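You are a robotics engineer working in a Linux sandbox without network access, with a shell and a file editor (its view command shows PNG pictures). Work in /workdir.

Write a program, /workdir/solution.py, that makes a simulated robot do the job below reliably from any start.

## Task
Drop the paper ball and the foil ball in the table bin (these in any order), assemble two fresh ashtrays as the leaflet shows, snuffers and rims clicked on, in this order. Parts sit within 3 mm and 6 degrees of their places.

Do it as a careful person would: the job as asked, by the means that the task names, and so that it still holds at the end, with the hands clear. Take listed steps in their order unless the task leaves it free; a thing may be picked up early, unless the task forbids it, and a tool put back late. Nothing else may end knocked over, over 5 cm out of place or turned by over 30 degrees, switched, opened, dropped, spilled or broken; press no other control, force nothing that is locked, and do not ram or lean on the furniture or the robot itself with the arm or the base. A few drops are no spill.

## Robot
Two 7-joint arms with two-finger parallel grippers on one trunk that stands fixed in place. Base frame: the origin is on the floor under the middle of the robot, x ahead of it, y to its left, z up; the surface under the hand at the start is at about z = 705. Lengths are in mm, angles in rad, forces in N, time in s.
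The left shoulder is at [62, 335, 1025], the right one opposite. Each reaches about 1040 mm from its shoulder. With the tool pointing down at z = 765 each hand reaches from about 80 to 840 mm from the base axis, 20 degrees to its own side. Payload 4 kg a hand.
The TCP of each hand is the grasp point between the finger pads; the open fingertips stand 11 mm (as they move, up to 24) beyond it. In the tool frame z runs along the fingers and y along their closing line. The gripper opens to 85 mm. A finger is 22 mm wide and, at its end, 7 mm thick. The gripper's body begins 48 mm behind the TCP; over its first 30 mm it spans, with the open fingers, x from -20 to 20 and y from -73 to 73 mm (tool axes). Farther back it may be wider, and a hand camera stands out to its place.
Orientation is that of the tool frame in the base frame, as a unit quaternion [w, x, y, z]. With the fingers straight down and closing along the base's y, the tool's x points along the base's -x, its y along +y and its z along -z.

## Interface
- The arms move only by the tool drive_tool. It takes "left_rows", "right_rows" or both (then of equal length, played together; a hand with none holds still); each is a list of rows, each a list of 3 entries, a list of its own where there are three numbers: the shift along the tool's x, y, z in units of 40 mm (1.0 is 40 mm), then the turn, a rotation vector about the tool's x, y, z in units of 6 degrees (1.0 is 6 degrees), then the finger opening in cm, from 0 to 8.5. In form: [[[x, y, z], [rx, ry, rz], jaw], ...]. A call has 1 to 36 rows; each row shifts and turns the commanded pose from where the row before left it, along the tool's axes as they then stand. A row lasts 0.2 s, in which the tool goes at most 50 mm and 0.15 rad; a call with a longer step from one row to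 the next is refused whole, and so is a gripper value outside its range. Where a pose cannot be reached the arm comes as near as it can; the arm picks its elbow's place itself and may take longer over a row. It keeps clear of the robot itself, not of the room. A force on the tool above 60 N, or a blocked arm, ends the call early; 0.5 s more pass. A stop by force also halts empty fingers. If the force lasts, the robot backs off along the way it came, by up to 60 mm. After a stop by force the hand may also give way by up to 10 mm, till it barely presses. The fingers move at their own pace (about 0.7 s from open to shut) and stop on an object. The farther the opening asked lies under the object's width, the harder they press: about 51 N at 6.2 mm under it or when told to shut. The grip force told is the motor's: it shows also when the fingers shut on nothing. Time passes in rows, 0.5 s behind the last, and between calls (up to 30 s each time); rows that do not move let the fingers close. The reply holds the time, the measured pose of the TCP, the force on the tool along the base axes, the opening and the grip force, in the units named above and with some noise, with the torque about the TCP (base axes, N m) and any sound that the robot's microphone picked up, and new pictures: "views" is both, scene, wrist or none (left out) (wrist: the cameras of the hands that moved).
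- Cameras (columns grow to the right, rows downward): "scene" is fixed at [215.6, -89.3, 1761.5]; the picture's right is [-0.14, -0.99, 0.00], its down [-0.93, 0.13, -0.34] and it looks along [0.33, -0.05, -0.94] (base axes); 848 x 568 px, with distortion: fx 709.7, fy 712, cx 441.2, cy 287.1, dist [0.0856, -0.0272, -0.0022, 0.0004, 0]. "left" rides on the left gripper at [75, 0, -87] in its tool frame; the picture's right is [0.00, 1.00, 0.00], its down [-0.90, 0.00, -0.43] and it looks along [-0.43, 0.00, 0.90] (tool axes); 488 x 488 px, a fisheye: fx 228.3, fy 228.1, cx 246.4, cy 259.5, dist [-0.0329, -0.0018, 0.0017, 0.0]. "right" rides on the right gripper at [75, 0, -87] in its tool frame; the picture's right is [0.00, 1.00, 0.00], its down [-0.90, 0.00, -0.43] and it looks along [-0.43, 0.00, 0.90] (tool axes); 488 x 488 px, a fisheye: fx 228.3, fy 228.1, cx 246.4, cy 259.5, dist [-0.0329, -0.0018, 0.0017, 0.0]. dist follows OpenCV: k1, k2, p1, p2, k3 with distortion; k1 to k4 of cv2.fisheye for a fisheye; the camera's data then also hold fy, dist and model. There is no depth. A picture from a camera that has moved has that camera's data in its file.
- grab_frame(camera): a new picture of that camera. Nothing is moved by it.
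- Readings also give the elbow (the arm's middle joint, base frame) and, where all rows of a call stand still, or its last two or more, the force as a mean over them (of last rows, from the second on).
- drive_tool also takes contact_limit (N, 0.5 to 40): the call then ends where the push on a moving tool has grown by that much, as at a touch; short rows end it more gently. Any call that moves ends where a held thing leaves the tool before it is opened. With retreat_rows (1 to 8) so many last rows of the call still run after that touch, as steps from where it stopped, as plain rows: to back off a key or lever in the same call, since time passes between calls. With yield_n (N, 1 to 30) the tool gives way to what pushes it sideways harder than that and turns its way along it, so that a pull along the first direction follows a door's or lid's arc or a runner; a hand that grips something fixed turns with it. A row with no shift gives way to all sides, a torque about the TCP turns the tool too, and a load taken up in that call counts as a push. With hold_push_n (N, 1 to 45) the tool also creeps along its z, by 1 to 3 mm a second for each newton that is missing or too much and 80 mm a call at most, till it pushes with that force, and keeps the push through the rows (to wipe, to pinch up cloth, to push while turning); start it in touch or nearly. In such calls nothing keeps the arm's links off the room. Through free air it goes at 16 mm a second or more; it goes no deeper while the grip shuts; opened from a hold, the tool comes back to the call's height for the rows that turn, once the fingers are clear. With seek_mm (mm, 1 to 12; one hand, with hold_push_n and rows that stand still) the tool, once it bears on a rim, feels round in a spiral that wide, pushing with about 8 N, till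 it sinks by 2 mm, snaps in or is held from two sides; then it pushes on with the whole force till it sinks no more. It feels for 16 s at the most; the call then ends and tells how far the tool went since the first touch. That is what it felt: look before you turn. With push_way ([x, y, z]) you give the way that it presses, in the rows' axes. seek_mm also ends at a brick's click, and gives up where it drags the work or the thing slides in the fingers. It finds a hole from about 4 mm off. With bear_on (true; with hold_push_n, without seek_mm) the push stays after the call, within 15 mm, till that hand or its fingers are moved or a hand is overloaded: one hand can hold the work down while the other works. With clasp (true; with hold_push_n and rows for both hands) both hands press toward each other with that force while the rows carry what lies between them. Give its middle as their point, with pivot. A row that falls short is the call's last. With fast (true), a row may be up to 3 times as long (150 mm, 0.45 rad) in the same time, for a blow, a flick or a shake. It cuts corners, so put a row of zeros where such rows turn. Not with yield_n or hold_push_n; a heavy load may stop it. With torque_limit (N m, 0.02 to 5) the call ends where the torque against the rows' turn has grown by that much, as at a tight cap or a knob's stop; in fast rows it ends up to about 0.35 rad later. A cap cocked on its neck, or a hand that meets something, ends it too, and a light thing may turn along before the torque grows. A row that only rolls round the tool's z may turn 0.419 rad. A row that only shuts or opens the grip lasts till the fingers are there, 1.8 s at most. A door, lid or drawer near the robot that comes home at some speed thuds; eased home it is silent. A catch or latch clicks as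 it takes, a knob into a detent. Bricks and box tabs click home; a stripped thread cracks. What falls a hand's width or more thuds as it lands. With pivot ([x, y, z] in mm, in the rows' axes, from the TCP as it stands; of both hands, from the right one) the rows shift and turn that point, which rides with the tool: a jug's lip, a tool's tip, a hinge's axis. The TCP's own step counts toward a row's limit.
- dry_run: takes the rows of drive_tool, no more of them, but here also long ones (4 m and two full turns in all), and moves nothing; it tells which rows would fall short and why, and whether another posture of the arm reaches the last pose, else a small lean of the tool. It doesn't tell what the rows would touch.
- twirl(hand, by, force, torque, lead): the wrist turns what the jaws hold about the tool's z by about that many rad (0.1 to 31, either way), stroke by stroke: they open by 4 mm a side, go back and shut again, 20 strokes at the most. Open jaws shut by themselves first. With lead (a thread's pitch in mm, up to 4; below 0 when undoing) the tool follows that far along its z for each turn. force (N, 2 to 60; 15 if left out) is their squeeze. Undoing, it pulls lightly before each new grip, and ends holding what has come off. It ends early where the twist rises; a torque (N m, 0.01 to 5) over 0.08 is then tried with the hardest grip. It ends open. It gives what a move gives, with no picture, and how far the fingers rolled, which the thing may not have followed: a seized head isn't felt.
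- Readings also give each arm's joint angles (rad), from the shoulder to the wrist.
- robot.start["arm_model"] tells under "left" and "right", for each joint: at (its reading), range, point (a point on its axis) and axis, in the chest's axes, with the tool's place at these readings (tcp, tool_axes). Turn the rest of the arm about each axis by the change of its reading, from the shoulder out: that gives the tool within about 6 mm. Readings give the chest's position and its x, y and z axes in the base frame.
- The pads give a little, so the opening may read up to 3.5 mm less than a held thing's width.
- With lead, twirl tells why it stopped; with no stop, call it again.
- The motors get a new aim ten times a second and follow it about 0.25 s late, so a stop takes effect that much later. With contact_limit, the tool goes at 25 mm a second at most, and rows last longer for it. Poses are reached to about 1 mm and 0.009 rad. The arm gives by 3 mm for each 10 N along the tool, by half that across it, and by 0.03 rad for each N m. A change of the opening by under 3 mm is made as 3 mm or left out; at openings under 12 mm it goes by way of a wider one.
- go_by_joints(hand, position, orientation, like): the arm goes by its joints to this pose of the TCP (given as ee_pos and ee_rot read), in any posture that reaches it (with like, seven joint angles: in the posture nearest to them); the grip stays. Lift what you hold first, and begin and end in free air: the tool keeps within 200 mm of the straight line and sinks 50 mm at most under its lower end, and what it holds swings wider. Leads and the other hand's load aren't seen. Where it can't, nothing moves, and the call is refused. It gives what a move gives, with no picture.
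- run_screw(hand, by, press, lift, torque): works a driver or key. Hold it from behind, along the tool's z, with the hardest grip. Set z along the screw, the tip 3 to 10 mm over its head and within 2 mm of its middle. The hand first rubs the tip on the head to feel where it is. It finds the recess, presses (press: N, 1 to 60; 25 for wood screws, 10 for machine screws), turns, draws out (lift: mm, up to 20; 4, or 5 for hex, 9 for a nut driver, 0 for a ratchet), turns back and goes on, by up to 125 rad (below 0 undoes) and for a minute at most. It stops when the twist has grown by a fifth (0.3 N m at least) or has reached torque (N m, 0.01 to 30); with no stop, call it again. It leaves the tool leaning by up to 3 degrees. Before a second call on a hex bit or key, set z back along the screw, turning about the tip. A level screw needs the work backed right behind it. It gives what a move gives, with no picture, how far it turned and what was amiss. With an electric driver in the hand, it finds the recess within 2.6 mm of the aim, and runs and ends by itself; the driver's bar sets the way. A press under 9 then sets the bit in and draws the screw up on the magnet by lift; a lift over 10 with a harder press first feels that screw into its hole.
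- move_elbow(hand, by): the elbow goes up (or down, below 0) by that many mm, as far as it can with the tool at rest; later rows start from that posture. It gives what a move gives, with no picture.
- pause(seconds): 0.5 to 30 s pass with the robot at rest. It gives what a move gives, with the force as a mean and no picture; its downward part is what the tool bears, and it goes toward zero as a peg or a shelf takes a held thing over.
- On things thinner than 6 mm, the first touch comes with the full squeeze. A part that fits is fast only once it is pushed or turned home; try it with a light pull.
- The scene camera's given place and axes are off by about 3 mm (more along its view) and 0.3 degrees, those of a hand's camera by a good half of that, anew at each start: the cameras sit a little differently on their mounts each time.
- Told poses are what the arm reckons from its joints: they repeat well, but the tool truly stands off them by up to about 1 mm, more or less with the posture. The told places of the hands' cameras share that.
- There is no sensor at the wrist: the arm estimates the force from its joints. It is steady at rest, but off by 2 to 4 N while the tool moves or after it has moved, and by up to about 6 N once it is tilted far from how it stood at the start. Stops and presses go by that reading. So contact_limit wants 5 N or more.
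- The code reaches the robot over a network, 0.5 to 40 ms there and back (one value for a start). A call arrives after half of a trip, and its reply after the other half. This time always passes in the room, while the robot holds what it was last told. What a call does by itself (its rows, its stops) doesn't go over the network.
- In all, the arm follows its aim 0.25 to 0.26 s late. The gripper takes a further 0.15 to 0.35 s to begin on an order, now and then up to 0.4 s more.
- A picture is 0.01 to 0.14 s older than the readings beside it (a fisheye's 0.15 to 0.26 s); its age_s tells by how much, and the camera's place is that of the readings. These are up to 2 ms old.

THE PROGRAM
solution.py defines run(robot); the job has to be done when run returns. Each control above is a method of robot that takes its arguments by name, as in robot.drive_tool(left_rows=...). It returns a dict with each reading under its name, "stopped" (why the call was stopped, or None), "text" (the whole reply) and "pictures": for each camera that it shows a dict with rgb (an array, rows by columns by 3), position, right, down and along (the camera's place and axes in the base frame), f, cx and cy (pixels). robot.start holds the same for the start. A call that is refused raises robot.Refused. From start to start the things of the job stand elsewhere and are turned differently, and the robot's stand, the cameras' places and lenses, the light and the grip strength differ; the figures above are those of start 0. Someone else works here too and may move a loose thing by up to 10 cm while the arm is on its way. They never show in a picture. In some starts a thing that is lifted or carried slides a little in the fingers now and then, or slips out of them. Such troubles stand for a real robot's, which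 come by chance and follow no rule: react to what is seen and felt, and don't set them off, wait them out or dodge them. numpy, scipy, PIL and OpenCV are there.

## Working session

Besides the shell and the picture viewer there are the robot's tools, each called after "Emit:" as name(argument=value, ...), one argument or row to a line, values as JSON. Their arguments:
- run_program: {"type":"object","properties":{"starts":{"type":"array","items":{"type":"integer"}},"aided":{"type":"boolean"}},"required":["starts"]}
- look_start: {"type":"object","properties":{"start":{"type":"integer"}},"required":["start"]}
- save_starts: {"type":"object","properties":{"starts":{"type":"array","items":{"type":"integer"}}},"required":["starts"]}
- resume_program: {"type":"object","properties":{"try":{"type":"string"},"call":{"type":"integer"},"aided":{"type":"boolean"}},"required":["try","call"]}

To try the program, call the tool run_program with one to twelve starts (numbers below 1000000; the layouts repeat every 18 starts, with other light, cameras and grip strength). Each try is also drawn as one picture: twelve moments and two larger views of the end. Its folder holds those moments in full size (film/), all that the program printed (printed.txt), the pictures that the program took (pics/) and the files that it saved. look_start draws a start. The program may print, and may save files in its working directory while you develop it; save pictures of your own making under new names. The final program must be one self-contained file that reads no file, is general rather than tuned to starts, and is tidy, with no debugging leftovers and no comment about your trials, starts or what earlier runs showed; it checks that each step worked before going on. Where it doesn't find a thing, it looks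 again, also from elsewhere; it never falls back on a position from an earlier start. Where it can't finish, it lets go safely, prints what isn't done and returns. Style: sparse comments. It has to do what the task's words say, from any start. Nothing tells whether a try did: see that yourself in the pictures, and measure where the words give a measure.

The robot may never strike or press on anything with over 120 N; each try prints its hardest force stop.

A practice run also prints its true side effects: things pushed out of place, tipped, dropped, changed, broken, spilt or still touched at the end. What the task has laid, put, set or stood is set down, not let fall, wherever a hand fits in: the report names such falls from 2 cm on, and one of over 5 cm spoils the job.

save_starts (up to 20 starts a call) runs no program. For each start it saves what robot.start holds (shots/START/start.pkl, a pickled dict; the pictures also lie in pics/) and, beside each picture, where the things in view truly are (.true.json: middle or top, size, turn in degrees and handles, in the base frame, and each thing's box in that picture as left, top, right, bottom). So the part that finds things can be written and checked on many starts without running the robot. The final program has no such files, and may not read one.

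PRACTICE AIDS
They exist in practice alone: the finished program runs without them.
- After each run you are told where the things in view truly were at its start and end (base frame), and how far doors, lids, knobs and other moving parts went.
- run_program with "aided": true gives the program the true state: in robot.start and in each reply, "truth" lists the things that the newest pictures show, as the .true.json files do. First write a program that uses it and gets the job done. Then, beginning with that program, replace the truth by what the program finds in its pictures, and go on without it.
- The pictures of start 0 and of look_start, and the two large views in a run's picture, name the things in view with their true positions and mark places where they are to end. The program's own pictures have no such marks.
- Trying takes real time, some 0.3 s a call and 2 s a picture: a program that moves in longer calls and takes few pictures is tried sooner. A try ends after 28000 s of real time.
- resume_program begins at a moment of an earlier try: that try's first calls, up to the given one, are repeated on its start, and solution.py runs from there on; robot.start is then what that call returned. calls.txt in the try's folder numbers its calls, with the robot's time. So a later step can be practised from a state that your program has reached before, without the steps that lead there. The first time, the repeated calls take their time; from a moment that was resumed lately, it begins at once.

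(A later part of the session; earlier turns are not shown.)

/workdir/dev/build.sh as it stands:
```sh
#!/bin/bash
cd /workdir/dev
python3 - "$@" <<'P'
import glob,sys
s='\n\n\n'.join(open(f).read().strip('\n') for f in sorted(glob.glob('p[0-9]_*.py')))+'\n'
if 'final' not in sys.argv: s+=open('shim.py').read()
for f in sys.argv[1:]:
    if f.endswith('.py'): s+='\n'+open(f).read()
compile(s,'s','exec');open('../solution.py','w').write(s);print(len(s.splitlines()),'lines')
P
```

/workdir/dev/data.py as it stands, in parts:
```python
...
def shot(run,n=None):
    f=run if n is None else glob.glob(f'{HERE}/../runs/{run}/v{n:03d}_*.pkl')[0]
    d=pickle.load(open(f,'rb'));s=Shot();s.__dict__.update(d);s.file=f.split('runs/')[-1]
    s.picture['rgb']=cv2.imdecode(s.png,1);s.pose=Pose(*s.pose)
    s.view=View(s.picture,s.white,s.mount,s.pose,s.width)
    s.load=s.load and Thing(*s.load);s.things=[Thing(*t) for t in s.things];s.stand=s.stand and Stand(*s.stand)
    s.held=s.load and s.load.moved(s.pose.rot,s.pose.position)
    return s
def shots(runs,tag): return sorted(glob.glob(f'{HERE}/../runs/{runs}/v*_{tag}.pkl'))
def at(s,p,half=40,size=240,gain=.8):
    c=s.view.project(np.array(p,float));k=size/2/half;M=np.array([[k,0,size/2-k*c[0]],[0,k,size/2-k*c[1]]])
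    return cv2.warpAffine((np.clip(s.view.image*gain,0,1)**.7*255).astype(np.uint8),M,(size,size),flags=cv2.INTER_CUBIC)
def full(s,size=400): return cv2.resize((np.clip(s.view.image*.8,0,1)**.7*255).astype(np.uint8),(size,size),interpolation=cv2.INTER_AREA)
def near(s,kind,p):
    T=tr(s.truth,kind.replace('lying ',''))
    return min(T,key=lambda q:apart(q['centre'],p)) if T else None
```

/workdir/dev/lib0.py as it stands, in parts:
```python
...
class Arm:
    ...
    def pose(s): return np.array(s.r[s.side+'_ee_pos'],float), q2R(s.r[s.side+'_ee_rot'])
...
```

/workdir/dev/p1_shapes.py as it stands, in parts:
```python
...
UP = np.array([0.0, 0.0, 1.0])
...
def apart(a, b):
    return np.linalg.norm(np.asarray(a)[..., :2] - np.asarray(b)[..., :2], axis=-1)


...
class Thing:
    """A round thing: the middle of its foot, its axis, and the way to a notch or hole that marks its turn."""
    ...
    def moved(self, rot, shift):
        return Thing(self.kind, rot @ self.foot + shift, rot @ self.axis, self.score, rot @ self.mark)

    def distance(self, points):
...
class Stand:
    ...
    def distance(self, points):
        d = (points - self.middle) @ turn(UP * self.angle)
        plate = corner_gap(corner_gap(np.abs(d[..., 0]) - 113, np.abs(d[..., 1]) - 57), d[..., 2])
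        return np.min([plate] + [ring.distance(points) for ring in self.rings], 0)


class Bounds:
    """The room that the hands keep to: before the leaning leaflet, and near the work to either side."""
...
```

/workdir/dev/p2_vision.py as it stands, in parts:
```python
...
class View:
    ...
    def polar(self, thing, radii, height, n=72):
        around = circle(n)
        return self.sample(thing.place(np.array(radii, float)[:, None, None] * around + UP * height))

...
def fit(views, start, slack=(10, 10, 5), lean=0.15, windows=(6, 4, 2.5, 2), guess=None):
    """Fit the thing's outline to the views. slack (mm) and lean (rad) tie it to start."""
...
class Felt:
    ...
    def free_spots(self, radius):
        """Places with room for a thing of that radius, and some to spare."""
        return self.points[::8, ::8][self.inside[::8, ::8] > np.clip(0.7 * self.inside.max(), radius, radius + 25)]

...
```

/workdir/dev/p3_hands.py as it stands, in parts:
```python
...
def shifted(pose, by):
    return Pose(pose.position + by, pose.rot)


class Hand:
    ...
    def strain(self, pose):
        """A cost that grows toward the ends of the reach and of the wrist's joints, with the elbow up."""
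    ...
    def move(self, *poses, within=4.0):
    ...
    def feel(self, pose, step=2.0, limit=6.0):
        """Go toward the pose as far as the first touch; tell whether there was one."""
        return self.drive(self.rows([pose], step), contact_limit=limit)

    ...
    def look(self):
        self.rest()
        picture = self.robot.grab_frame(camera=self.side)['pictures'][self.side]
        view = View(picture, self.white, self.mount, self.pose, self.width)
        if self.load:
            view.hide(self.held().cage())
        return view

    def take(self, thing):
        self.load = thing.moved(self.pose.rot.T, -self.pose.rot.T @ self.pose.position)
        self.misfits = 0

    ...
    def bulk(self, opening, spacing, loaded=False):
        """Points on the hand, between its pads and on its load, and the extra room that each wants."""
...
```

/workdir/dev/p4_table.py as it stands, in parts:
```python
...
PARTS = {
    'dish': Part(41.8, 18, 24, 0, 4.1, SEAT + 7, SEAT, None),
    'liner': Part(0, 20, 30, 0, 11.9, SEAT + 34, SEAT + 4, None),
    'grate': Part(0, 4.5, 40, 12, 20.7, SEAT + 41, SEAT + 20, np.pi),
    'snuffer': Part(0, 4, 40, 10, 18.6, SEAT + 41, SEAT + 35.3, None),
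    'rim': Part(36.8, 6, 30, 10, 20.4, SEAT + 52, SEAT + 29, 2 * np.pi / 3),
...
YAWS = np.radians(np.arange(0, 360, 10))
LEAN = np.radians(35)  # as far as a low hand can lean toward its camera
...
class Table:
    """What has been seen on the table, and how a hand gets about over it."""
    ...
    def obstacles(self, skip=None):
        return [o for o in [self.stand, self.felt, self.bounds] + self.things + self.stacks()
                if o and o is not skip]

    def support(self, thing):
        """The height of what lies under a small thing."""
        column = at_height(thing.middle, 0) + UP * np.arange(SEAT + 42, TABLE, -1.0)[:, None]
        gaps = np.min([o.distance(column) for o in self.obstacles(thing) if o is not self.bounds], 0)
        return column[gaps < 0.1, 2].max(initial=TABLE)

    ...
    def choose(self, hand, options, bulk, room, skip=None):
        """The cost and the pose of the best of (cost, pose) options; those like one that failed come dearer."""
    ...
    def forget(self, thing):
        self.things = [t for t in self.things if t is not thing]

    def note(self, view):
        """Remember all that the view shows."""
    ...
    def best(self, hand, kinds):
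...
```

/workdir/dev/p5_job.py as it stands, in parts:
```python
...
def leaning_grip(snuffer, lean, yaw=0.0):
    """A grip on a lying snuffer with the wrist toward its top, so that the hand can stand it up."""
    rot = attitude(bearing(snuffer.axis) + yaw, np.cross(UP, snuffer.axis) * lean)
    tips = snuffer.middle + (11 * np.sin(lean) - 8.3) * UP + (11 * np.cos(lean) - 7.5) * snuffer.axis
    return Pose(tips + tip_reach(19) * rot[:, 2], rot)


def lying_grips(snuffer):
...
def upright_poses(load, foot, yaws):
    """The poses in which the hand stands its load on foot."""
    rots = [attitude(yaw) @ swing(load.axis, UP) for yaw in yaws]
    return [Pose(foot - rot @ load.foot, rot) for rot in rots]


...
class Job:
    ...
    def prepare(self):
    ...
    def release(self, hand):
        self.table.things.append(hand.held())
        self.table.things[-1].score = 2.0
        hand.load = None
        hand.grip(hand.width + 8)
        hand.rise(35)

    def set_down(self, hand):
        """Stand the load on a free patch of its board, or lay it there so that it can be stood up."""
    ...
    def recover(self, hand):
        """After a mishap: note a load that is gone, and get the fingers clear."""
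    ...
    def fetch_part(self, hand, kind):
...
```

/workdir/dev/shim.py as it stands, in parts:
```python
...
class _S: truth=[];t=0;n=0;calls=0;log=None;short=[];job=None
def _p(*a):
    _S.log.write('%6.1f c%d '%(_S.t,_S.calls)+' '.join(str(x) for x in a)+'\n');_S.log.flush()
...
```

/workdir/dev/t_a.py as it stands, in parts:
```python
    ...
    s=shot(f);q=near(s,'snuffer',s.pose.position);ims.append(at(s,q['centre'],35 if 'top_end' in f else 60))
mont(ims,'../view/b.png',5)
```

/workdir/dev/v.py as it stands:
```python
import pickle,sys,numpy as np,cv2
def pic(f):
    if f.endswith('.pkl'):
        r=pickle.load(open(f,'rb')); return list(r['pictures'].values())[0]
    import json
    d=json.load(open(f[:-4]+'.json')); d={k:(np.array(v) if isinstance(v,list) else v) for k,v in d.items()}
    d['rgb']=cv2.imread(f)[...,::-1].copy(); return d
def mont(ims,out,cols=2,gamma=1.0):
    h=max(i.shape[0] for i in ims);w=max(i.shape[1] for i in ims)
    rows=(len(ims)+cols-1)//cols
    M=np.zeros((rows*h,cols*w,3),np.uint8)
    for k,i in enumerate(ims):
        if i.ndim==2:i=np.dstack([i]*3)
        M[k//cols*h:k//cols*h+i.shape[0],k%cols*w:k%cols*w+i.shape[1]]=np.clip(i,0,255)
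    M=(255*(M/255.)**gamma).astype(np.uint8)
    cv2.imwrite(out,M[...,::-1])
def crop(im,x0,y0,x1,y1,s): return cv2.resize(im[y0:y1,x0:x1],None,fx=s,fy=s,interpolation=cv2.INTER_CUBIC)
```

View /workdir/view/b.png

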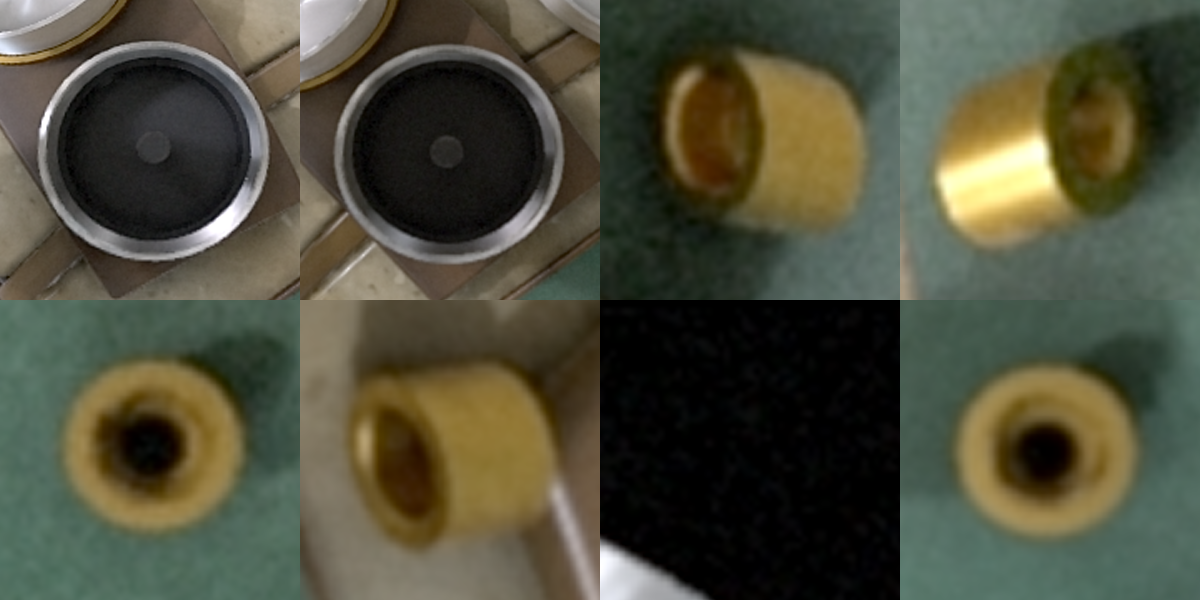

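```bash
cd /workdir/runs && awk '$1>456 && $1<560' 009_start38/log.txt | grep -v -E " look|narrow" | cut -c1-150; echo; awk '$1>365 && $1<380' 009_start40/log.txt | grep -v -E " look|narrow" | cut -c1-150; echo;  awk '$1>392 && $1<407' 009_start41/log.txt | grep -v -E " look|narrow" | cut -c1-150; echo;  awk '$1>520 && $1<539' 009_start36/log.txt | grep -v -E " look|narrow" | cut -c1-150; grep -h "choose pick_lying" 009_*/log.txt
```

```text
 464.2 c328  feel False [371.  428.8 740.1] left [-0.9 -0.4 -0.2] F [ 2.4 -0.5  2.1] None
 465.9 c329  grip 10.0 19.6 46.0
 466.8 c330  choose set_down cost 39.9 [516.4 419.1 737. ] [ 47.7  27.3   0.  120. ]
 475.9 c332  feel True [517.2 418.4 737.3] left [ 0.8 -0.7 10.3] F [ 2.8 -1.2  0.4] foot 713.4
 477.4 c333  grip 27.6 28.3 0.2
 485.1 c337 located snuffer [509.1 433.8 718. ] tilt 0.0 sc 1.00 ERR [ 0.1 -0.2 -4. ] true tilt 0 yaw 172.0
 487.5 c340 measured snuffer [509.  433.7 722. ] tilt 0.0 sc 1.00 ERR [ 0.  -0.3  0. ] true tilt 0 yaw 172.0
 492.5 c344  feel False [508.8 432.8 740.6] left [-0.2 -0.9 -0.2] F [ 3.  -1.3  1.1] None
 494.2 c345  grip 10.0 19.3 41.2
 494.9 c346  choose place_part cost 17.6 [478.  165.6 783.8] [ -0.   0.   0. -40.]
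 496.8 c347 STOP stopped in row 7 (left hand): the held thing left the tool; the commanded pose is now the measured one
 496.8 c347 MISHAP a move was stopped
 505.2 c355 located lying snuffer [475.2 338.4 719. ] tilt 90.0 sc 1.01 ERR [-0.8 -1.6 -3. ] true tilt 90 yaw 139.0
 518.1 c363  feel False [485. 350. 740.] left [-0.5  0.5 -0.3] F [ 2.  -1.9 -0.3] None
 519.8 c364  grip 10.0 19.6 40.2
 520.7 c365  choose set_down cost 38.0 [522.1 429.7 737.4] [ 47.9  27.8   0.  120. ]
 524.8 c366 STOP stopped in row 17 (left hand): the held thing left the tool; the commanded pose is now the measured one
 524.8 c366 HEARD thud {}
 524.8 c366 MISHAP a move was stopped
 534.5 c374 located lying snuffer [489.8 447.7 719. ] tilt 90.0 sc 0.94 ERR [ 0.8  0.7 -3. ] true tilt 90 yaw -4.0
 540.1 c380  choose pick_lying cost 7.8 [488.  432.7 740.3] [ 34.7  -4.2   0.  -97. ]
 548.1 c384  feel False [488.1 432.7 740.9] left [0.1 0.  0.6] F [ 3.8 -0.2  0.5] None
 549.8 c385  grip 10.0 19.6 42.8
 550.9 c386 STOP stopped in row 2 (left hand): the held thing left the tool; the commanded pose is now the measured one
 550.9 c386 MISHAP a move was stopped

 367.3 c270  feel False [538.7 278.2 740.7] left [-0.7  0.1 -0.1] F [ 1.9 -0.5 -0.8] None
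 369.0 c271  grip 10.0 18.3 35.2
 369.7 c272  choose place_part cost 17.5 [582.1  65.6 783.8] [ -0.   0.   0. -50.]
 371.9 c273 STOP stopped in row 9 (left hand): the held thing left the tool; the commanded pose is now the measured one
 371.9 c273 MISHAP a move was stopped

 395.3 c274  feel False [460.6 174.  740.2] left [-0.5 -0.3 -0.6] F [1.1 1.1 0.3] None
 397.0 c275  grip 10.0 18.8 43.2
 397.7 c276  choose place_part cost 18.3 [577.7 -44.7 783.5] [ -0.   0.   0. -50.]
 399.3 c277 STOP stopped in row 6 (left hand): the held thing left the tool; the commanded pose is now the measured one
 399.3 c277 MISHAP a move was stopped

 522.5 c340 measured snuffer [515.3  87.7 722. ] tilt 0.0 sc 1.00 ERR [0.3 0.7 0. ] true tilt 0 yaw 88.0
 527.9 c344  feel False [514.6  87.9 741.4] left [-0.7  0.2  0.6] F [-0.3  0.5  0.9] None
 529.8 c345  grip 10.0 18.7 43.9
 530.6 c346 MISHAP the snuffer slipped out
 531.0 c347 STOP stopped in row 1 (left hand): the held thing left the tool; the commanded pose is now the measured one
 538.2 c354 located lying snuffer [537.9  51.6 719. ] tilt 90.0 sc 0.96 ERR [ 0.9 -0.4  5. ] true tilt 90 yaw -73.0
 419.8 c273  choose pick_lying cost 15.7 [ 516.2 -512.6  731.6] [ -0.    0.    0.  -92.7]
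 544.7 c360  choose pick_lying cost 14.8 [537.9  51.6 731.6] [ -0.   0.   0. -73.]
 321.1 c233  choose pick_lying cost 16.1 [ 489.9 -316.6  731.6] [-0.   0.   0.  90.5]
 429.6 c304  choose pick_lying cost 19.0 [390.2 228.2 736.6] [-0.   0.   0.  -5.6]
 540.1 c380  choose pick_lying cost 7.8 [488.  432.7 740.3] [ 34.7  -4.2   0.  -97. ]
 371.3 c264  choose pick_lying cost 15.9 [632.6 466.8 731.6] [-0.   0.   0.  89.4]
 366.8 c261  choose pick_lying cost 10.7 [574.  182.  732.3] [-29.   19.5   0.   56.1]
```

```bash
cd /workdir/dev && cat > x_grip.py <<'P'
def _exp(robot):
    job=Job(robot);T=job.table
    job.prepare()
    for hand in job.hands:
        for k in range(9):
            tips,sq=[(4,10),(4,15),(1.5,10)][k%3]
            PARTS['snuffer']=PARTS['snuffer']._replace(tips=tips,squeeze=sq)
            try:
                hand.jaw=85.
                job.fetch_part(hand,'snuffer')
                if hand.load.kind!='snuffer':
                    job.set_down(hand);continue
                p0=hand.pose;out=[]
                for d in ([0,0,30],[60,-60*hand.sign,30],[-30,60*hand.sign,30],[0,0,30]):
                    hand.move(shifted(p0,np.array(d,float)))
                    if not d[0]:
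                        hand.look()
                        q=min([q for q in _S.truth if q['name']=='brass snuffer'],key=lambda q:apart(q['centre'],hand.pose.position))
                        out.append('%s t%s w%.1f F%.0f'%((q['centre']-hand.pose.position)@hand.pose.rot,q['tilt'],hand.width,hand.squeeze))
                _p('EXP',hand.side,tips,sq,*out)
                hand.move(p0);hand.feel(shifted(p0,-30*UP));job.release(hand)
            except Mishap as m:
                _p('EXP',hand.side,tips,sq,m);job.recover(hand)
_run=_exp
P
./build.sh x_grip.py
```

```text
1487 lines
```

Emit:
run_program(
  starts=[40,41],
  aided=true,
)

```text
start 40: the program ran to its end; ended at 514 s after 420 calls; force stops 0; side effects: none; picture: runs/010_start40/film.png
truly, at the start (base frame, mm): paper ball middle [744.0, 41.0, 720.0], turned -90.0 degrees; table bin middle [732.0, -162.0, 755.0], turned -91.0 degrees; foil ball middle [739.0, -30.0, 720.0], turned 25.0 degrees; ashtray stand middle [581.0, 8.0, 716.0], turned -93.0 degrees; steel dish middle [478.0, 212.0, 730.0], turned -90.0 degrees; black liner middle [624.0, 201.0, 731.0], turned -160.0 degrees; steel grate middle [648.0, 354.0, 719.0], turned -69.0 degrees; steel dish middle [490.0, -202.0, 730.0], turned -90.0 degrees; black liner middle [608.0, -202.0, 731.0], turned -90.0 degrees; steel grate middle [597.0, -390.0, 720.0], turned 85.0 degrees; brass snuffer middle [540.0, 278.0, 722.0], turned 180.0 degrees; notched rim middle [481.0, 344.0, 720.0], turned 180.0 degrees; brass snuffer middle [552.0, -268.0, 722.0], turned 180.0 degrees; notched rim middle [469.0, -372.0, 719.0], turned -180.0 degrees; green parts board middle [548.0, -268.0, 709.0], turned -90.0 degrees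; green parts board middle [536.0, 278.0, 709.0], turned -90.0 degrees
truly, at the end (base frame, mm): table bin middle [732.0, -162.0, 755.0], turned -91.0 degrees; foil ball middle [739.0, -30.0, 720.0], turned 25.0 degrees; ashtray stand middle [581.0, 8.0, 716.0], turned -93.0 degrees; steel dish middle [478.0, 212.0, 730.0], turned -90.0 degrees; black liner middle [624.0, 201.0, 731.0], turned -160.0 degrees; steel grate middle [648.0, 354.0, 719.0], turned -69.0 degrees; steel dish middle [490.0, -202.0, 730.0], turned -90.0 degrees; black liner middle [608.0, -202.0, 731.0], turned -90.0 degrees; steel grate middle [597.0, -390.0, 720.0], turned 85.0 degrees; brass snuffer middle [537.0, 284.0, 722.0], turned 180.0 degrees; notched rim middle [481.0, 344.0, 720.0], turned 180.0 degrees; brass snuffer middle [528.0, -319.0, 722.0], turned -170.0 degrees; notched rim middle [469.0, -372.0, 719.0], turned -180.0 degrees; green parts board middle [536.0, 278.0, 709.0], turned -90.0 degrees; green parts board middle [548.0, -268.0, 709.0], turned -90.0 degrees; ashtray middle [748.0, -397.0, 724.0], turned -166.0 degrees
328 STOP and): the held thing left the tool; the commanded pose is no; 328 MISHAP a move was stopped; 350 STOP and): the held thing left the tool; the commanded pose is no; 350 MISHAP a move was stopped

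start 41: the program ran to its end; ended at 544 s after 426 calls; force stops 0; side effects: none; picture: runs/010_start41/film.png
truly, at the start (base frame, mm): paper ball middle [742.0, -91.0, 720.0], turned -90.0 degrees; table bin middle [734.0, -298.0, 755.0], turned -88.0 degrees; foil ball middle [756.0, -136.0, 720.0], turned 127.0 degrees; ashtray stand middle [573.0, -100.0, 716.0], turned -90.0 degrees; steel dish middle [490.0, 102.0, 730.0], turned -90.0 degrees; black liner middle [641.0, 121.0, 731.0], turned 162.0 degrees; steel grate middle [608.0, 290.0, 720.0], turned -5.0 degrees; steel dish middle [493.0, -315.0, 730.0], turned 20.0 degrees; black liner middle [617.0, -271.0, 731.0], turned 86.0 degrees; steel grate middle [608.0, -434.0, 720.0], turned -90.0 degrees; brass snuffer middle [461.0, 174.0, 722.0], turned -117.0 degrees; notched rim middle [489.0, 263.0, 720.0], turned -160.0 degrees; brass snuffer middle [633.0, -358.0, 722.0], turned -22.0 degrees; notched rim middle [462.0, -496.0, 718.0], turned -123.0 degrees; green parts board middle [548.0, -368.0, 709.0], turned -90.0 degrees; green parts board middle [548.0, 168.0, 709.0], turned -90.0 degrees
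truly, at the end (base frame, mm): paper ball middle [742.0, -91.0, 720.0], turned -90.0 degrees; table bin middle [760.0, -288.0, 755.0], turned -97.0 degrees; foil ball middle [756.0, -136.0, 720.0], turned 127.0 degrees; ashtray stand middle [573.0, -100.0, 716.0], turned -90.0 degrees; steel dish middle [490.0, 102.0, 730.0], turned -90.0 degrees; black liner middle [641.0, 121.0, 731.0], turned 162.0 degrees; steel grate middle [608.0, 290.0, 720.0], turned -5.0 degrees; steel dish middle [493.0, -315.0, 730.0], turned 20.0 degrees; black liner middle [617.0, -271.0, 731.0], turned 86.0 degrees; steel grate middle [608.0, -434.0, 720.0], turned -90.0 degrees; brass snuffer middle [463.0, 174.0, 722.0], turned -116.0 degrees; notched rim middle [489.0, 263.0, 720.0], turned -160.0 degrees; brass snuffer middle [632.0, -364.0, 722.0], turned -32.0 degrees; notched rim middle [462.0, -496.0, 718.0], turned -123.0 degrees; green parts board middle [548.0, -368.0, 709.0], turned -90.0 degrees; green parts board middle [548.0, 168.0, 709.0], turned -90.0 degrees
80 STOP nd): the held thing left the tool; the commanded pose is now; 80 MISHAP a move was stopped; 126 MISHAP the snuffer slipped out; 127 STOP nd): the held thing left the tool; the commanded pose is now; 323 MISHAP the snuffer slipped out; 323 STOP and): the held thing left the tool; the commanded pose is no
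```

```bash
cd /workdir/runs && grep -h EXP 010_*/log.txt | cut -c1-150
```

```text
  81.9 c52 EXP left 4 10 [  0.5  -0.1 -18.8] t1 w18.3 F33 [ -0.2   0.  -18.4] t1 w18.3 F33
 107.0 c74 EXP left 4 15 [ -0.2  -0.1 -18.9] t0 w18.9 F22 [ -0.5  -0.4 -18.9] t1 w18.9 F21
 131.6 c96 EXP left 1.5 10 [  0.6   0.1 -16.7] t0 w18.9 F32 [ -0.2  -0.1 -16.4] t1 w18.9 F33
 157.1 c119 EXP left 4 10 [ -0.3  -0.1 -18.4] t0 w18.9 F37 [  0.4   0.5 -18.9] t0 w18.9 F37
 181.6 c141 EXP left 4 15 [  0.7   0.3 -18.3] t1 w18.3 F21 [  0.8  -0.4 -18.2] t0 w18.3 F21
 206.8 c163 EXP left 1.5 10 [  0.3   0.  -16.3] t0 w18.9 F33 [  0.1  -0.4 -16.8] t0 w18.9 F33
 231.5 c185 EXP left 4 10 [  0.2   0.4 -17.5] t1 w18.9 F34 [  0.5   0.1 -17.7] t1 w18.9 F34
 257.6 c209 EXP left 4 15 [ -0.2   0.  -18.7] t0 w18.9 F20 [  0.1   0.4 -18.6] t0 w18.9 F21
 282.5 c231 EXP left 1.5 10 [  0.1   0.3 -16.3] t0 w18.9 F32 [  0.5  -0.5 -16. ] t0 w18.9 F32
 308.6 c253 EXP right 4 10 [  0.   -0.5 -19.1] t0 w18.3 F33 [  0.2  -0.8 -20.1] t0 w18.3 F34
 327.8 c267 EXP right 4 15 a move was stopped
 350.3 c286 EXP right 1.5 10 a move was stopped
 375.9 c306 EXP right 4 10 [ -0.5  -0.6 -18.3] t1 w18.9 F34 [ -0.4   0.  -18.5] t1 w18.9 F34
 403.9 c328 EXP right 4 15 [  1.4  -0.3 -18.6] t0 w18.9 F21 [  0.5  -0.7 -19.1] t1 w18.9 F21
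 428.6 c350 EXP right 1.5 10 [  0.4  -0.5 -16. ] t0 w18.9 F33 [  0.1  -0.1 -16.1] t0 w18.9 F34
 453.6 c372 EXP right 4 10 [  1.3  -0.4 -18.6] t1 w18.9 F34 [  1.   -0.3 -18.5] t1 w18.9 F34
 480.0 c394 EXP right 4 15 [ -0.2  -0.6 -18.7] t0 w18.3 F21 [ -0.4  -0.2 -18.8] t0 w18.3 F21
 506.8 c416 EXP right 1.5 10 [  0.3  -0.6 -16.9] t1 w18.3 F34 [  0.5  -0.3 -16.5] t1 w18.3 F34
  80.4 c47 EXP left 4 10 a move was stopped
 103.8 c69 EXP left 4 15 [ -0.2  -0.1 -19.1] t0 w18.8 F17 [  0.1  -0.2 -18.9] t0 w18.8 F17
 126.4 c85 EXP left 1.5 10 the snuffer slipped out
 149.8 c105 EXP left 4 10 [  0.3   0.1 -18.8] t0 w19.6 F44 [ -0.4  -0.4 -18.3] t0 w19.6 F43
 178.5 c127 EXP left 4 15 [ -0.3   0.2 -19.5] t0 w19.6 F21 [ -0.3   0.5 -18.8] t0 w19.6 F21
 209.3 c151 EXP left 1.5 10 [ -0.8   0.6 -16.5] t0 w19.2 F41 [ -0.9   0.7 -15.8] t0 w19.2 F40
 238.9 c173 EXP left 4 10 [ -0.4   0.4 -18.5] t0 w19.6 F42 [ -0.1  -0.2 -18.8] t1 w19.6 F42
 268.7 c197 EXP left 4 15 [ -0.2   0.3 -19.3] t0 w19.6 F24 [  0.8   0.  -19.3] t0 w19.6 F24
 298.6 c219 EXP left 1.5 10 [  0.1  -0.3 -15.9] t0 w19.2 F42 [  0.4   0.7 -16.1] t0 w19.2 F42
 322.9 c239 EXP right 4 10 the snuffer slipped out
 345.3 c261 EXP right 4 15 [  0.2  -0.3 -19.1] t0 w18.8 F20 [  0.5  -0.2 -19.2] t0 w18.8 F20
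 372.0 c283 EXP right 1.5 10 [ -0.9  -0.5 -16.2] t0 w18.8 F40 [ -1.1  -0.1 -17.3] t0 w18.8 F40
 401.9 c307 EXP right 4 10 [ -1.4   0.3 -19.2] t1 w18.4 F38 [ -1.5  -0.3 -19.2] t1 w18.4 F38
 431.4 c330 EXP right 4 15 [  0.4  -0.3 -18.7] t0 w18.4 F20 [  0.4   0.3 -18.3] t1 w18.4 F20
 457.8 c353 EXP right 1.5 10 [ -0.    0.2 -16.7] t0 w18.4 F41 [  0.   -0.5 -16.7] t0 w18.4 F41
 484.6 c376 EXP right 4 10 [  1.2  -0.2 -18.6] t0 w18.4 F38 [  0.3  -0.3 -18.6] t0 w18.4 F38
 512.3 c400 EXP right 4 15 [ -1.    0.  -18.5] t1 w18.8 F20 [ -1.2  -0.6 -18.8] t1 w18.8 F20
 537.7 c422 EXP right 1.5 10 [  0.5   0.1 -16.5] t1 w18.4 F43 [  0.6  -0.1 -16.7] t1 w18.4 F42
```

```bash
cd /workdir/dev && cat >> data.py <<'P'
class _R: start=pickle.load(open('/workdir/shots/0/start.pkl','rb'))
def world(s):
    h=Hand(_R,s.side);h.pose=s.pose;h.width=s.width;h.load=s.load
    T=Table();T.things=list(s.things);T.stand=s.stand;T.built=s.built;T.bounds=Bounds(s.stand.middle[0]+285,s.stand.middle[1])
    return h,T
def blame(T,h,pose,bulk,room,skip=None):
    out=['strain %.1f'%h.strain(pose)];P=pose.position+bulk[0]@pose.rot.T
    for o in T.obstacles(skip):
        d=room+bulk[1]-o.distance(P)
        if d.max()>0: out.append('%s %.1f at %s'%(getattr(o,'kind',type(o).__name__),d.max(),bulk[0][d.argmax()].round()))
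    return '; '.join(out)
P
python3 - <<'P'
from data import *
for r in ('009_start36','009_start38','009_start46','009_start47'):
  for f in shots(r,'top_end')[::2]:
    s=shot(r,int(f.split('/v')[-1][:3])-1);h,T=world(s);T.things=[t for t in T.things if t.score<2];T.note(s.view);sn=T.best(h,['lying snuffer'])
    T.forget(sn);sn=sn.moved(np.eye(3),UP*(T.support(sn)+9.8-sn.middle[2]))
    print(r,s.side,sn.middle,sn.axis)
    for ax in (sn.axis,-sn.axis):
        q=Thing(sn.kind,sn.middle-9*ax,ax)
        for c,p in list(lying_grips(q))[:2]: print('    ',blame(T,h,p,h.bulk(34,5),1.5))
    h.pose=leaning_grip(q,LEAN);h.take(q)
    sp=T.felt.free_spots(9.8);c,p=T.choose(h,[(0,p) for x in sp for p in upright_poses(h.load,x,YAWS[::3])],h.bulk(34,6),1)
    print('  set',len(sp),round(c,1),p.position,p.rot[:,2],blame(T,h,p,h.bulk(34,6),1))
P
```

```text
009_start36 right [ 516.2  -512.57  714.8 ] [0.06 1.   0.  ]
     strain 0.2
     strain 59.8; rim 5.7 at [-14. -46.  22.]
     strain 0.2; Bounds 66.4 at [ 45.  45. 310.]
     strain 33.0; Bounds 134.5 at [-45. -45. 310.]
  set 74 34.0 [ 553.7  -394.48  737.16] [-0.   -0.82  0.57] strain 33.1
009_start36 right [ 504.57 -440.18  722.8 ] [ 0.88 -0.48  0.  ]
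     strain 0.0
     strain 129.4; bowl 9.8 at [-57.  -6.  93.]
     strain 118.6; rim 5.1 at [ 11.  17. -13.]
     strain 183.9; rim 5.0 at [-11. -17.  -8.]
  set 75 32.6 [ 558.33 -389.72  737.16] [-0.   -0.82  0.57] strain 32.3
009_start36 left [537.35  52.57 714.8 ] [0.96 0.29 0.  ]
     strain 0.2; Felt 3.3 at [ 11.  24. -18.]
     strain 120.5; Felt 1.9 at [-11. -24. -13.]; Bounds 42.6 at [-45.  45. 310.]
     strain 24.8; Stand 6.7 at [ 11.  24. -13.]; dish 9.5 at [14. 46. 22.]; liner 7.7 at [14. 46. 22.]; grate 8.5 at [14. 46. 22.]
     strain 108.3; Stand 9.4 at [-19. -29.  25.]; dish 10.7 at [-20. -24.  53.]; liner 10.1 at [-14. -46.  22.]; grate 13.5 at [-14. -62.  53.]
  set 52 19.8 [557.49 104.99 737.16] [-0.   -0.82  0.57] strain 18.4
009_start36 left [493.51 202.41 722.8 ] [0.03 1.   0.  ]
     strain 0.2
     strain 59.7
     strain 0.2
     strain 40.6
  set 83 24.8 [554.89 143.54 737.16] [0.41 0.71 0.57] strain 24.6
009_start38 right [ 489.29 -312.97  714.8 ] [ 1.  0. -0.]
     strain 0.0; Felt 7.1 at [ 11.  24. -23.]; bowl 3.6 at [ 84. -16.  80.]
     strain 112.6; Felt 7.4 at [-11. -24. -23.]; Bounds 6.5 at [-45.  45. 310.]; bowl 24.9 at [-57.  17.  80.]
     strain 154.7; Felt 7.1 at [ 11. -24. -23.]
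     strain 147.9; Felt 7.4 at [-11.  24. -23.]
  set 75 37.5 [ 500.94 -146.87  737.16] [ 0.41 -0.71  0.57] strain 37.2
009_start38 right [ 508.74 -241.66  722.8 ] [ 0.5  -0.86  0.  ]
     strain 0.2
     strain 39.4; Bounds 40.5 at [-45.  45. 310.]; bowl 10.1 at [-57. -17.  80.]
     strain 0.4
     strain 68.6
  set 72 37.8 [ 502.84 -112.25  737.16] [-0.41  0.71  0.57] strain 36.9
009_start38 left [390.24 228.19 714.8 ] [ 0.1   0.99 -0.  ]
     strain 3.4; Felt 3.3 at [ 11.  17. -18.]
     strain 79.8; Felt 1.9 at [-11. -17. -13.]
     strain 0.1; Stand 0.9 at [  0.  29. -16.]; dish 9.1 at [14. 54. 38.]
     strain 62.8; Stand 7.0 at [-14. -46.  22.]; dish 9.1 at [  0. -54.  38.]; liner 9.0 at [-14. -54.  38.]; grate 7.8 at [-14. -54.  38.]
  set 24 50.4 [469.52 299.09 737.16] [0.41 0.71 0.57] strain 50.3
009_start38 left [377.6  415.63 722.8 ] [ 0.37 -0.93  0.  ]
     strain 0.1
     strain 67.4
     strain 0.0
     strain 78.2; Bounds 9.0 at [-45.  45. 310.]; rim 1.5 at [-14.  31.  15.]
  set 83 39.3 [517.23 419.8  737.16] [ 0.41 -0.71  0.57] strain 39.2
009_start38 left [475.18 338.39 722.8 ] [0.69 0.73 0.  ]
     strain 0.1
     strain 53.5
     strain 50.2
     strain 157.0
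  set 93 39.1 [522.09 429.63 737.16] [ 0.41 -0.71  0.57] strain 37.8
009_start38 left [490.   449.98 722.8 ] [ 0.08  1.   -0.  ]
     strain 0.1; rim 4.0 at [  9.  29. -16.]
     strain 42.2; Bounds 50.9 at [-45. -45. 310.]; rim 5.4 at [ -9. -29. -16.]
     strain 4.2
     strain 76.5
  set 89 39.9 [518.72 424.28 737.16] [ 0.41 -0.71  0.57] strain 38.7
009_start46 left [631.74 466.04 714.8 ] [ 0.58  0.82 -0.  ]
     strain 55.4; Bounds 46.5 at [ 45.  45. 310.]
     strain 172.9; Bounds 102.2 at [-45. -45. 310.]
     strain 26.0; Felt 3.5 at [ 11.  24. -23.]
     strain 94.2; Felt 3.5 at [-11. -24. -18.]
  set 68 13.9 [586.62 341.04 737.16] [-0.82 -0.    0.57] strain 13.2
009_start46 left [555.84 406.17 722.8 ] [0.87 0.49 0.  ]
     strain 0.0
     strain 163.9; Bounds 7.3 at [-45.  45. 310.]
     strain 65.2
     strain 125.6; rim 5.6 at [-14.  31.  15.]
  set 81 7.9 [592.07 330.01 737.16] [-0.82  0.    0.57] strain 7.2
009_start47 left [563.53 172.39 714.8 ] [0.29 0.96 0.  ]
     strain 0.3; Felt 1.5 at [ 11.  21. -18.]
     strain 27.6; Felt 1.5 at [-11. -21. -13.]
     strain 0.3; Stand 2.7 at [ 11.  -2. -18.]; dish 10.0 at [ 19. -17.  25.]; liner 8.4 at [ 19. -29.  25.]; grate 10.0 at [ 19. -29.  25.]; dish 6.3 at [90. 16. 92.]
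     strain 26.7; Stand 11.1 at [-14.  17.  15.]; dish 10.7 at [ 0. 54. 38.]; liner 10.6 at [-19.  17.  25.]; grate 13.6 at [-20.  31.  59.]; dish 10.5 at [-57.   6. 120.]; grate 2.2 at [-57.  -6. 120.]
  set 56 30.5 [557.93 253.68 737.16] [0.41 0.71 0.57] strain 30.5
```

```bash
cd /workdir/dev && cat > t_up.py <<'P'
from data import *
import matplotlib;matplotlib.use('Agg');import matplotlib.pyplot as plt
ims={0:[],180:[]};fig,ax=plt.subplots(1,2,figsize=(14,4))
for f in shots('0*','locate'):
    s=shot(f);q=near(s,'snuffer',s.view.position)
    if not q or apart(q['centre'],s.view.position)>15 or q['tilt'] not in(0,180):continue
    t=fit([s.view],Thing('snuffer',np.array(q['centre'])-9*UP),(6,6,.1),.002,(5,3,2))
    ims[q['tilt']].append(at(s,t.foot+18*UP,18,100))
    R=np.arange(0,10,.25);c=s.view.polar(t,R,18,48)[0][...,0];c=c/np.median(c[28:34])
    ax[0].plot(R,np.median(c,1),'r' if q['tilt'] else 'b',lw=.5);ax[1].plot(R,c.std(1),'r' if q['tilt'] else 'b',lw=.5)
print({k:len(v) for k,v in ims.items()})
fig.savefig('../view/p.png',dpi=100)
mont(ims[0][::2][:28]+ims[180],'../view/b.png',14)
a,b=cv2.imread('../view/b.png'),cv2.imread('../view/p.png');cv2.imwrite('../view/b.png',np.vstack([a,b]))
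P
python3 t_up.py
```

```text
Traceback (most recent call last):
  File "/workdir/dev/t_up.py", line 2, in <module>
    import matplotlib;matplotlib.use('Agg');import matplotlib.pyplot as plt
    ^^^^^^^^^^^^^^^^^
ModuleNotFoundError: No module named 'matplotlib'
```

View /workdir/view/b.png

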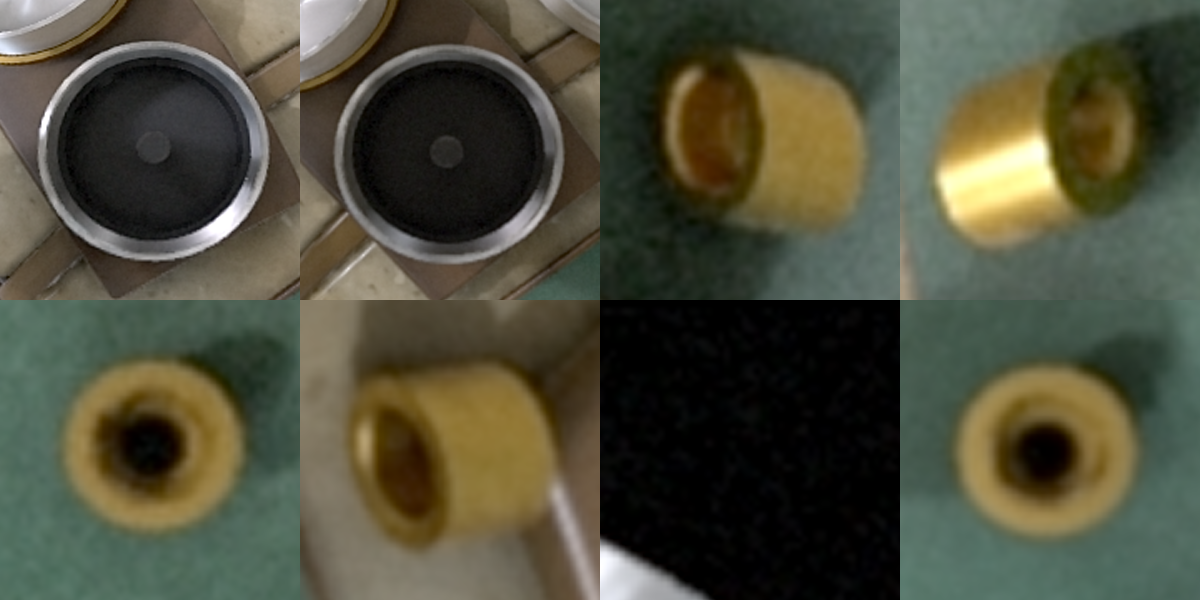

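```bash
cd /workdir/dev && cat > t_up.py <<'P'
from data import *
ims={0:[],180:[]};pl=np.full((300,1400,3),255,np.uint8)
def plot(k,R,y,col):cv2.polylines(pl,[np.stack([k*700+R*68,290-y*200],1).astype(np.int32)],False,col)
for x in range(10):
    for k in(0,1):cv2.line(pl,(k*700+x*68,0),(k*700+x*68,300),(200,200,200))
for f in shots('0*','locate'):
    s=shot(f);q=near(s,'snuffer',s.view.position)
    if not q or apart(q['centre'],s.view.position)>15 or q['tilt'] not in(0,180):continue
    t=fit([s.view],Thing('snuffer',np.array(q['centre'])-9*UP),(6,6,.1),.002,(5,3,2))
    ims[q['tilt']].append(at(s,t.foot+18*UP,18,100))
    R=np.arange(0,10,.25);c=s.view.polar(t,R,18,48)[0][...,0];c=c/np.median(c[28:34]);col=(0,0,255) if q['tilt'] else (255,0,0)
    plot(0,R,np.median(c,1),col);plot(1,R,3*c.std(1),col)
print({k:len(v) for k,v in ims.items()})
mont(ims[0][::2][:28]+ims[180],'../view/b.png',14)
cv2.imwrite('../view/b.png',np.vstack([cv2.imread('../view/b.png'),pl]))
P
python3 t_up.py
```

```text
{0: 67, 180: 8}
```

View /workdir/view/b.png

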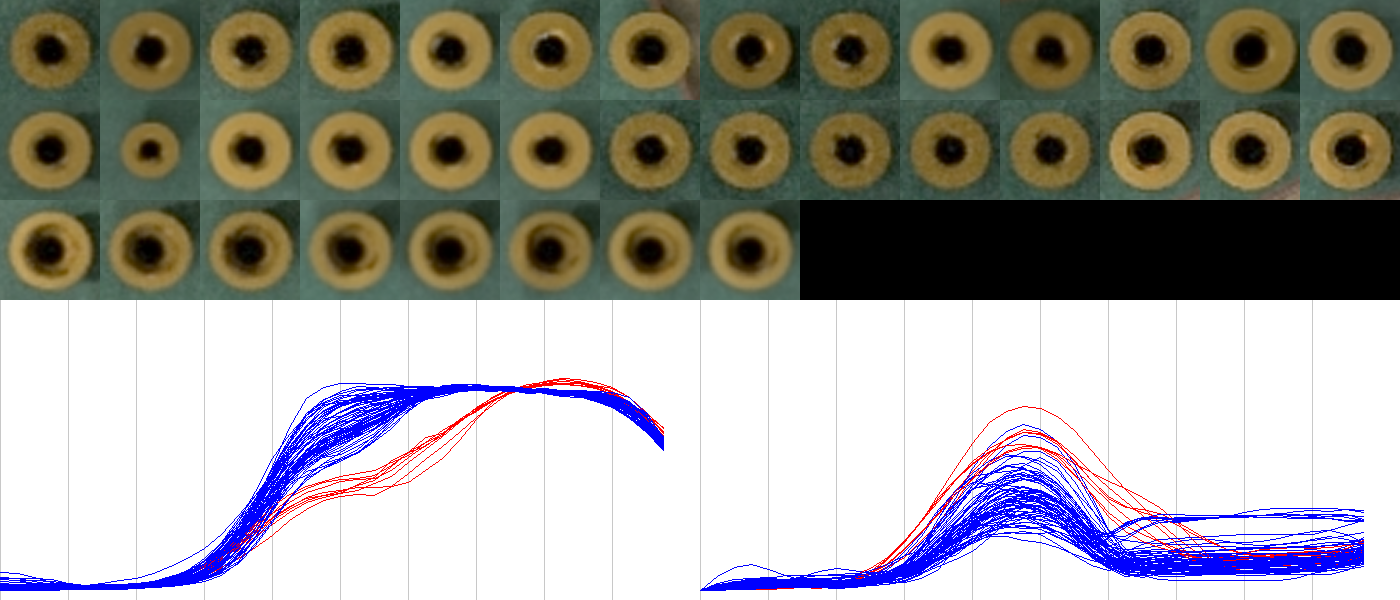

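```bash
cd /workdir/runs && for s in 36 40 41 42 45; do echo == $s; grep -v " look" 009_start$s/log.txt | grep -B5 -A1 SEEK | grep -E " load | seat |feel True|push|MISHAP" | sed -E 's/ +/ /g' | cut -c1-175; done
```

```text
== 36
 284.6 c197 load [ -0.7 -0.1 -44. ] [-0.9 0. ] liner [428.4 32.2 790.9] tilt 1.0 sc 0.60 ERR [-0.6 0.2 -0.1] true tilt 0 yaw -40.0
 284.6 c197 seat [484.2 -33.9 720.9] [ 0.6 -0.4 -0.1] angle -80.8
 292.1 c201 feel True [485.4 -35.3 775. ] left [ 0.3 -0.4 14. ] F [ 0.4 0.7 -0.2] foot 731.0
 309.3 c202 push 8 [486.3, -34.1, 774.5] [-3.6 0.9 7.5]
 309.3 c202 MISHAP the liner does not go into its place
 314.1 c207 load [ 1.2 -0.1 -47.7] [-2.5 0. ] liner [427.5 32.6 778.2] tilt 1.7 sc 0.48 ERR [ 0.5 -0.4 1.2] true tilt 0 yaw -37.0
 314.1 c207 seat [485.6 -33.1 720.9] [ 2. 0.3 -0.1] angle -80.8
 321.8 c211 feel True [485.4 -34.4 775.6] left [-0.8 -0.7 10.9] F [-0.7 -0.8 -0.5] foot 727.9
 338.9 c212 push 8 [484.9, -34.5, 774.2] [ 6.9 -1.2 4. ]
== 40
 203.5 c144 load [ 0.6 0.1 -45.3] [ 0.7 -0. ] liner [ 522.7 -111.1 790. ] tilt 0.7 sc 0.64 ERR [-0.3 -0.1 -1. ] true tilt 0 yaw -40.0
 203.5 c144 seat [577.9 -46.3 720.7] [ 0.1 0.5 -0.3] angle -92.7
 208.7 c148 feel True [577.8 -47.2 795.3] left [ 0.5 0. 33. ] F [-2.2 -0.4 1.9] foot 750.0
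 212.5 c149 push 8 [578.0, -46.9, 768.9] [-0.2 0. 0.7]
== 41
 147.1 c96 load [ -0.4 -41.9 -40.3] [ 0.1 -0. ] dish [ 550.4 -248.4 764.6] tilt 0.3 sc 0.90 ERR [ 0.4 -0.4 0.6] true tilt 0 yaw 60.0
 147.1 c96 seat [ 573.3 -156.6 721. ] [-0. 0.5 0. ] angle -89.9
 152.7 c100 feel True [ 540.8 -129.1 764.7] left [-0.6 0.3 11.4] F [-2. 1. 0.9] foot 724.3
 169.8 c101 push 8 [541.7, -127.3, 764.7] [-8. -2.5 6.8]
 169.8 c101 MISHAP the dish does not go into its place
 460.4 c327 load [ 0.9 -36.9 -27.8] [0.4 0. ] rim [ 500. -211.1 790.5] tilt 0.4 sc 0.67 yaw 28.1 ERR [0. 0.9 0.5] true tilt 1 yaw -89.0
 460.4 c327 seat [ 574.4 -156.7 721. ] [0. 0.2 0. ] angle -91.8
 467.5 c331 feel True [ 565.1 -120.9 780.5] left [ 0.2 0.1 10.7] F [-1.9 0.7 2.3] foot 752.7
 484.6 c332 push 8 [566.0, -118.6, 780.3] [-0.1 -5.5 7.3]
 484.6 c332 MISHAP the rim does not go into its place
== 42
 143.1 c93 load [ -0.3 -41.9 -40.8] [ 0.2 -0. ] dish [ 419.5 -131.8 763.5] tilt 0.2 sc 0.91 ERR [-0.5 0.2 1.5] true tilt 0 yaw 100.0
 143.1 c93 seat [441.1 -39.5 721.1] [0. 0.1 0.1] angle -97.4
 148.5 c97 feel True [408.6 -12.2 765.1] left [-0.5 0.2 11.3] F [ 1. -0.1 1.3] foot 724.7
 165.7 c98 push 8 [404.6, -11.8, 762.8] [ 5.3 -1.6 7.7]
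== 45
 202.9 c143 load [ -2.2 -0.1 -45.4] [0.9 0. ] liner [ 515.4 -167.4 790.2] tilt 0.9 sc 0.71 ERR [-0.6 -0.4 -1.8] true tilt 0 yaw -29.0
 202.9 c143 seat [ 569.5 -100.9 720.7] [-0. -0.5 -0.3] angle -94.2
 208.1 c147 feel True [570.8 -99.6 796.3] left [ 0.5 0.1 33.9] F [-0.6 0.5 3.3] foot 750.9
 212.5 c148 push 8 [570.2, -99.6, 769.0] [-0.6 0.6 1.3]
 407.8 c298 load [ 0.6 -36.9 -27.4] [-0.3 -0. ] rim [ 599.5 -187.1 789.8] tilt 0.4 sc 0.51 yaw 143.0 ERR [-0.5 -0.1 1.8] true tilt 0 yaw -94.0
 407.8 c298 seat [ 570.2 -100.4 721.1] [ 0.2 -0.2 0.1] angle -94.2
 414.3 c302 feel True [532.6 -99.5 782.7] left [-0.7 0.3 13.3] F [-1.6 1.3 -0.6] foot 755.3
 431.6 c303 push 8 [532.2, -97.8, 778.6] [-4.4 2.2 9.7]
```

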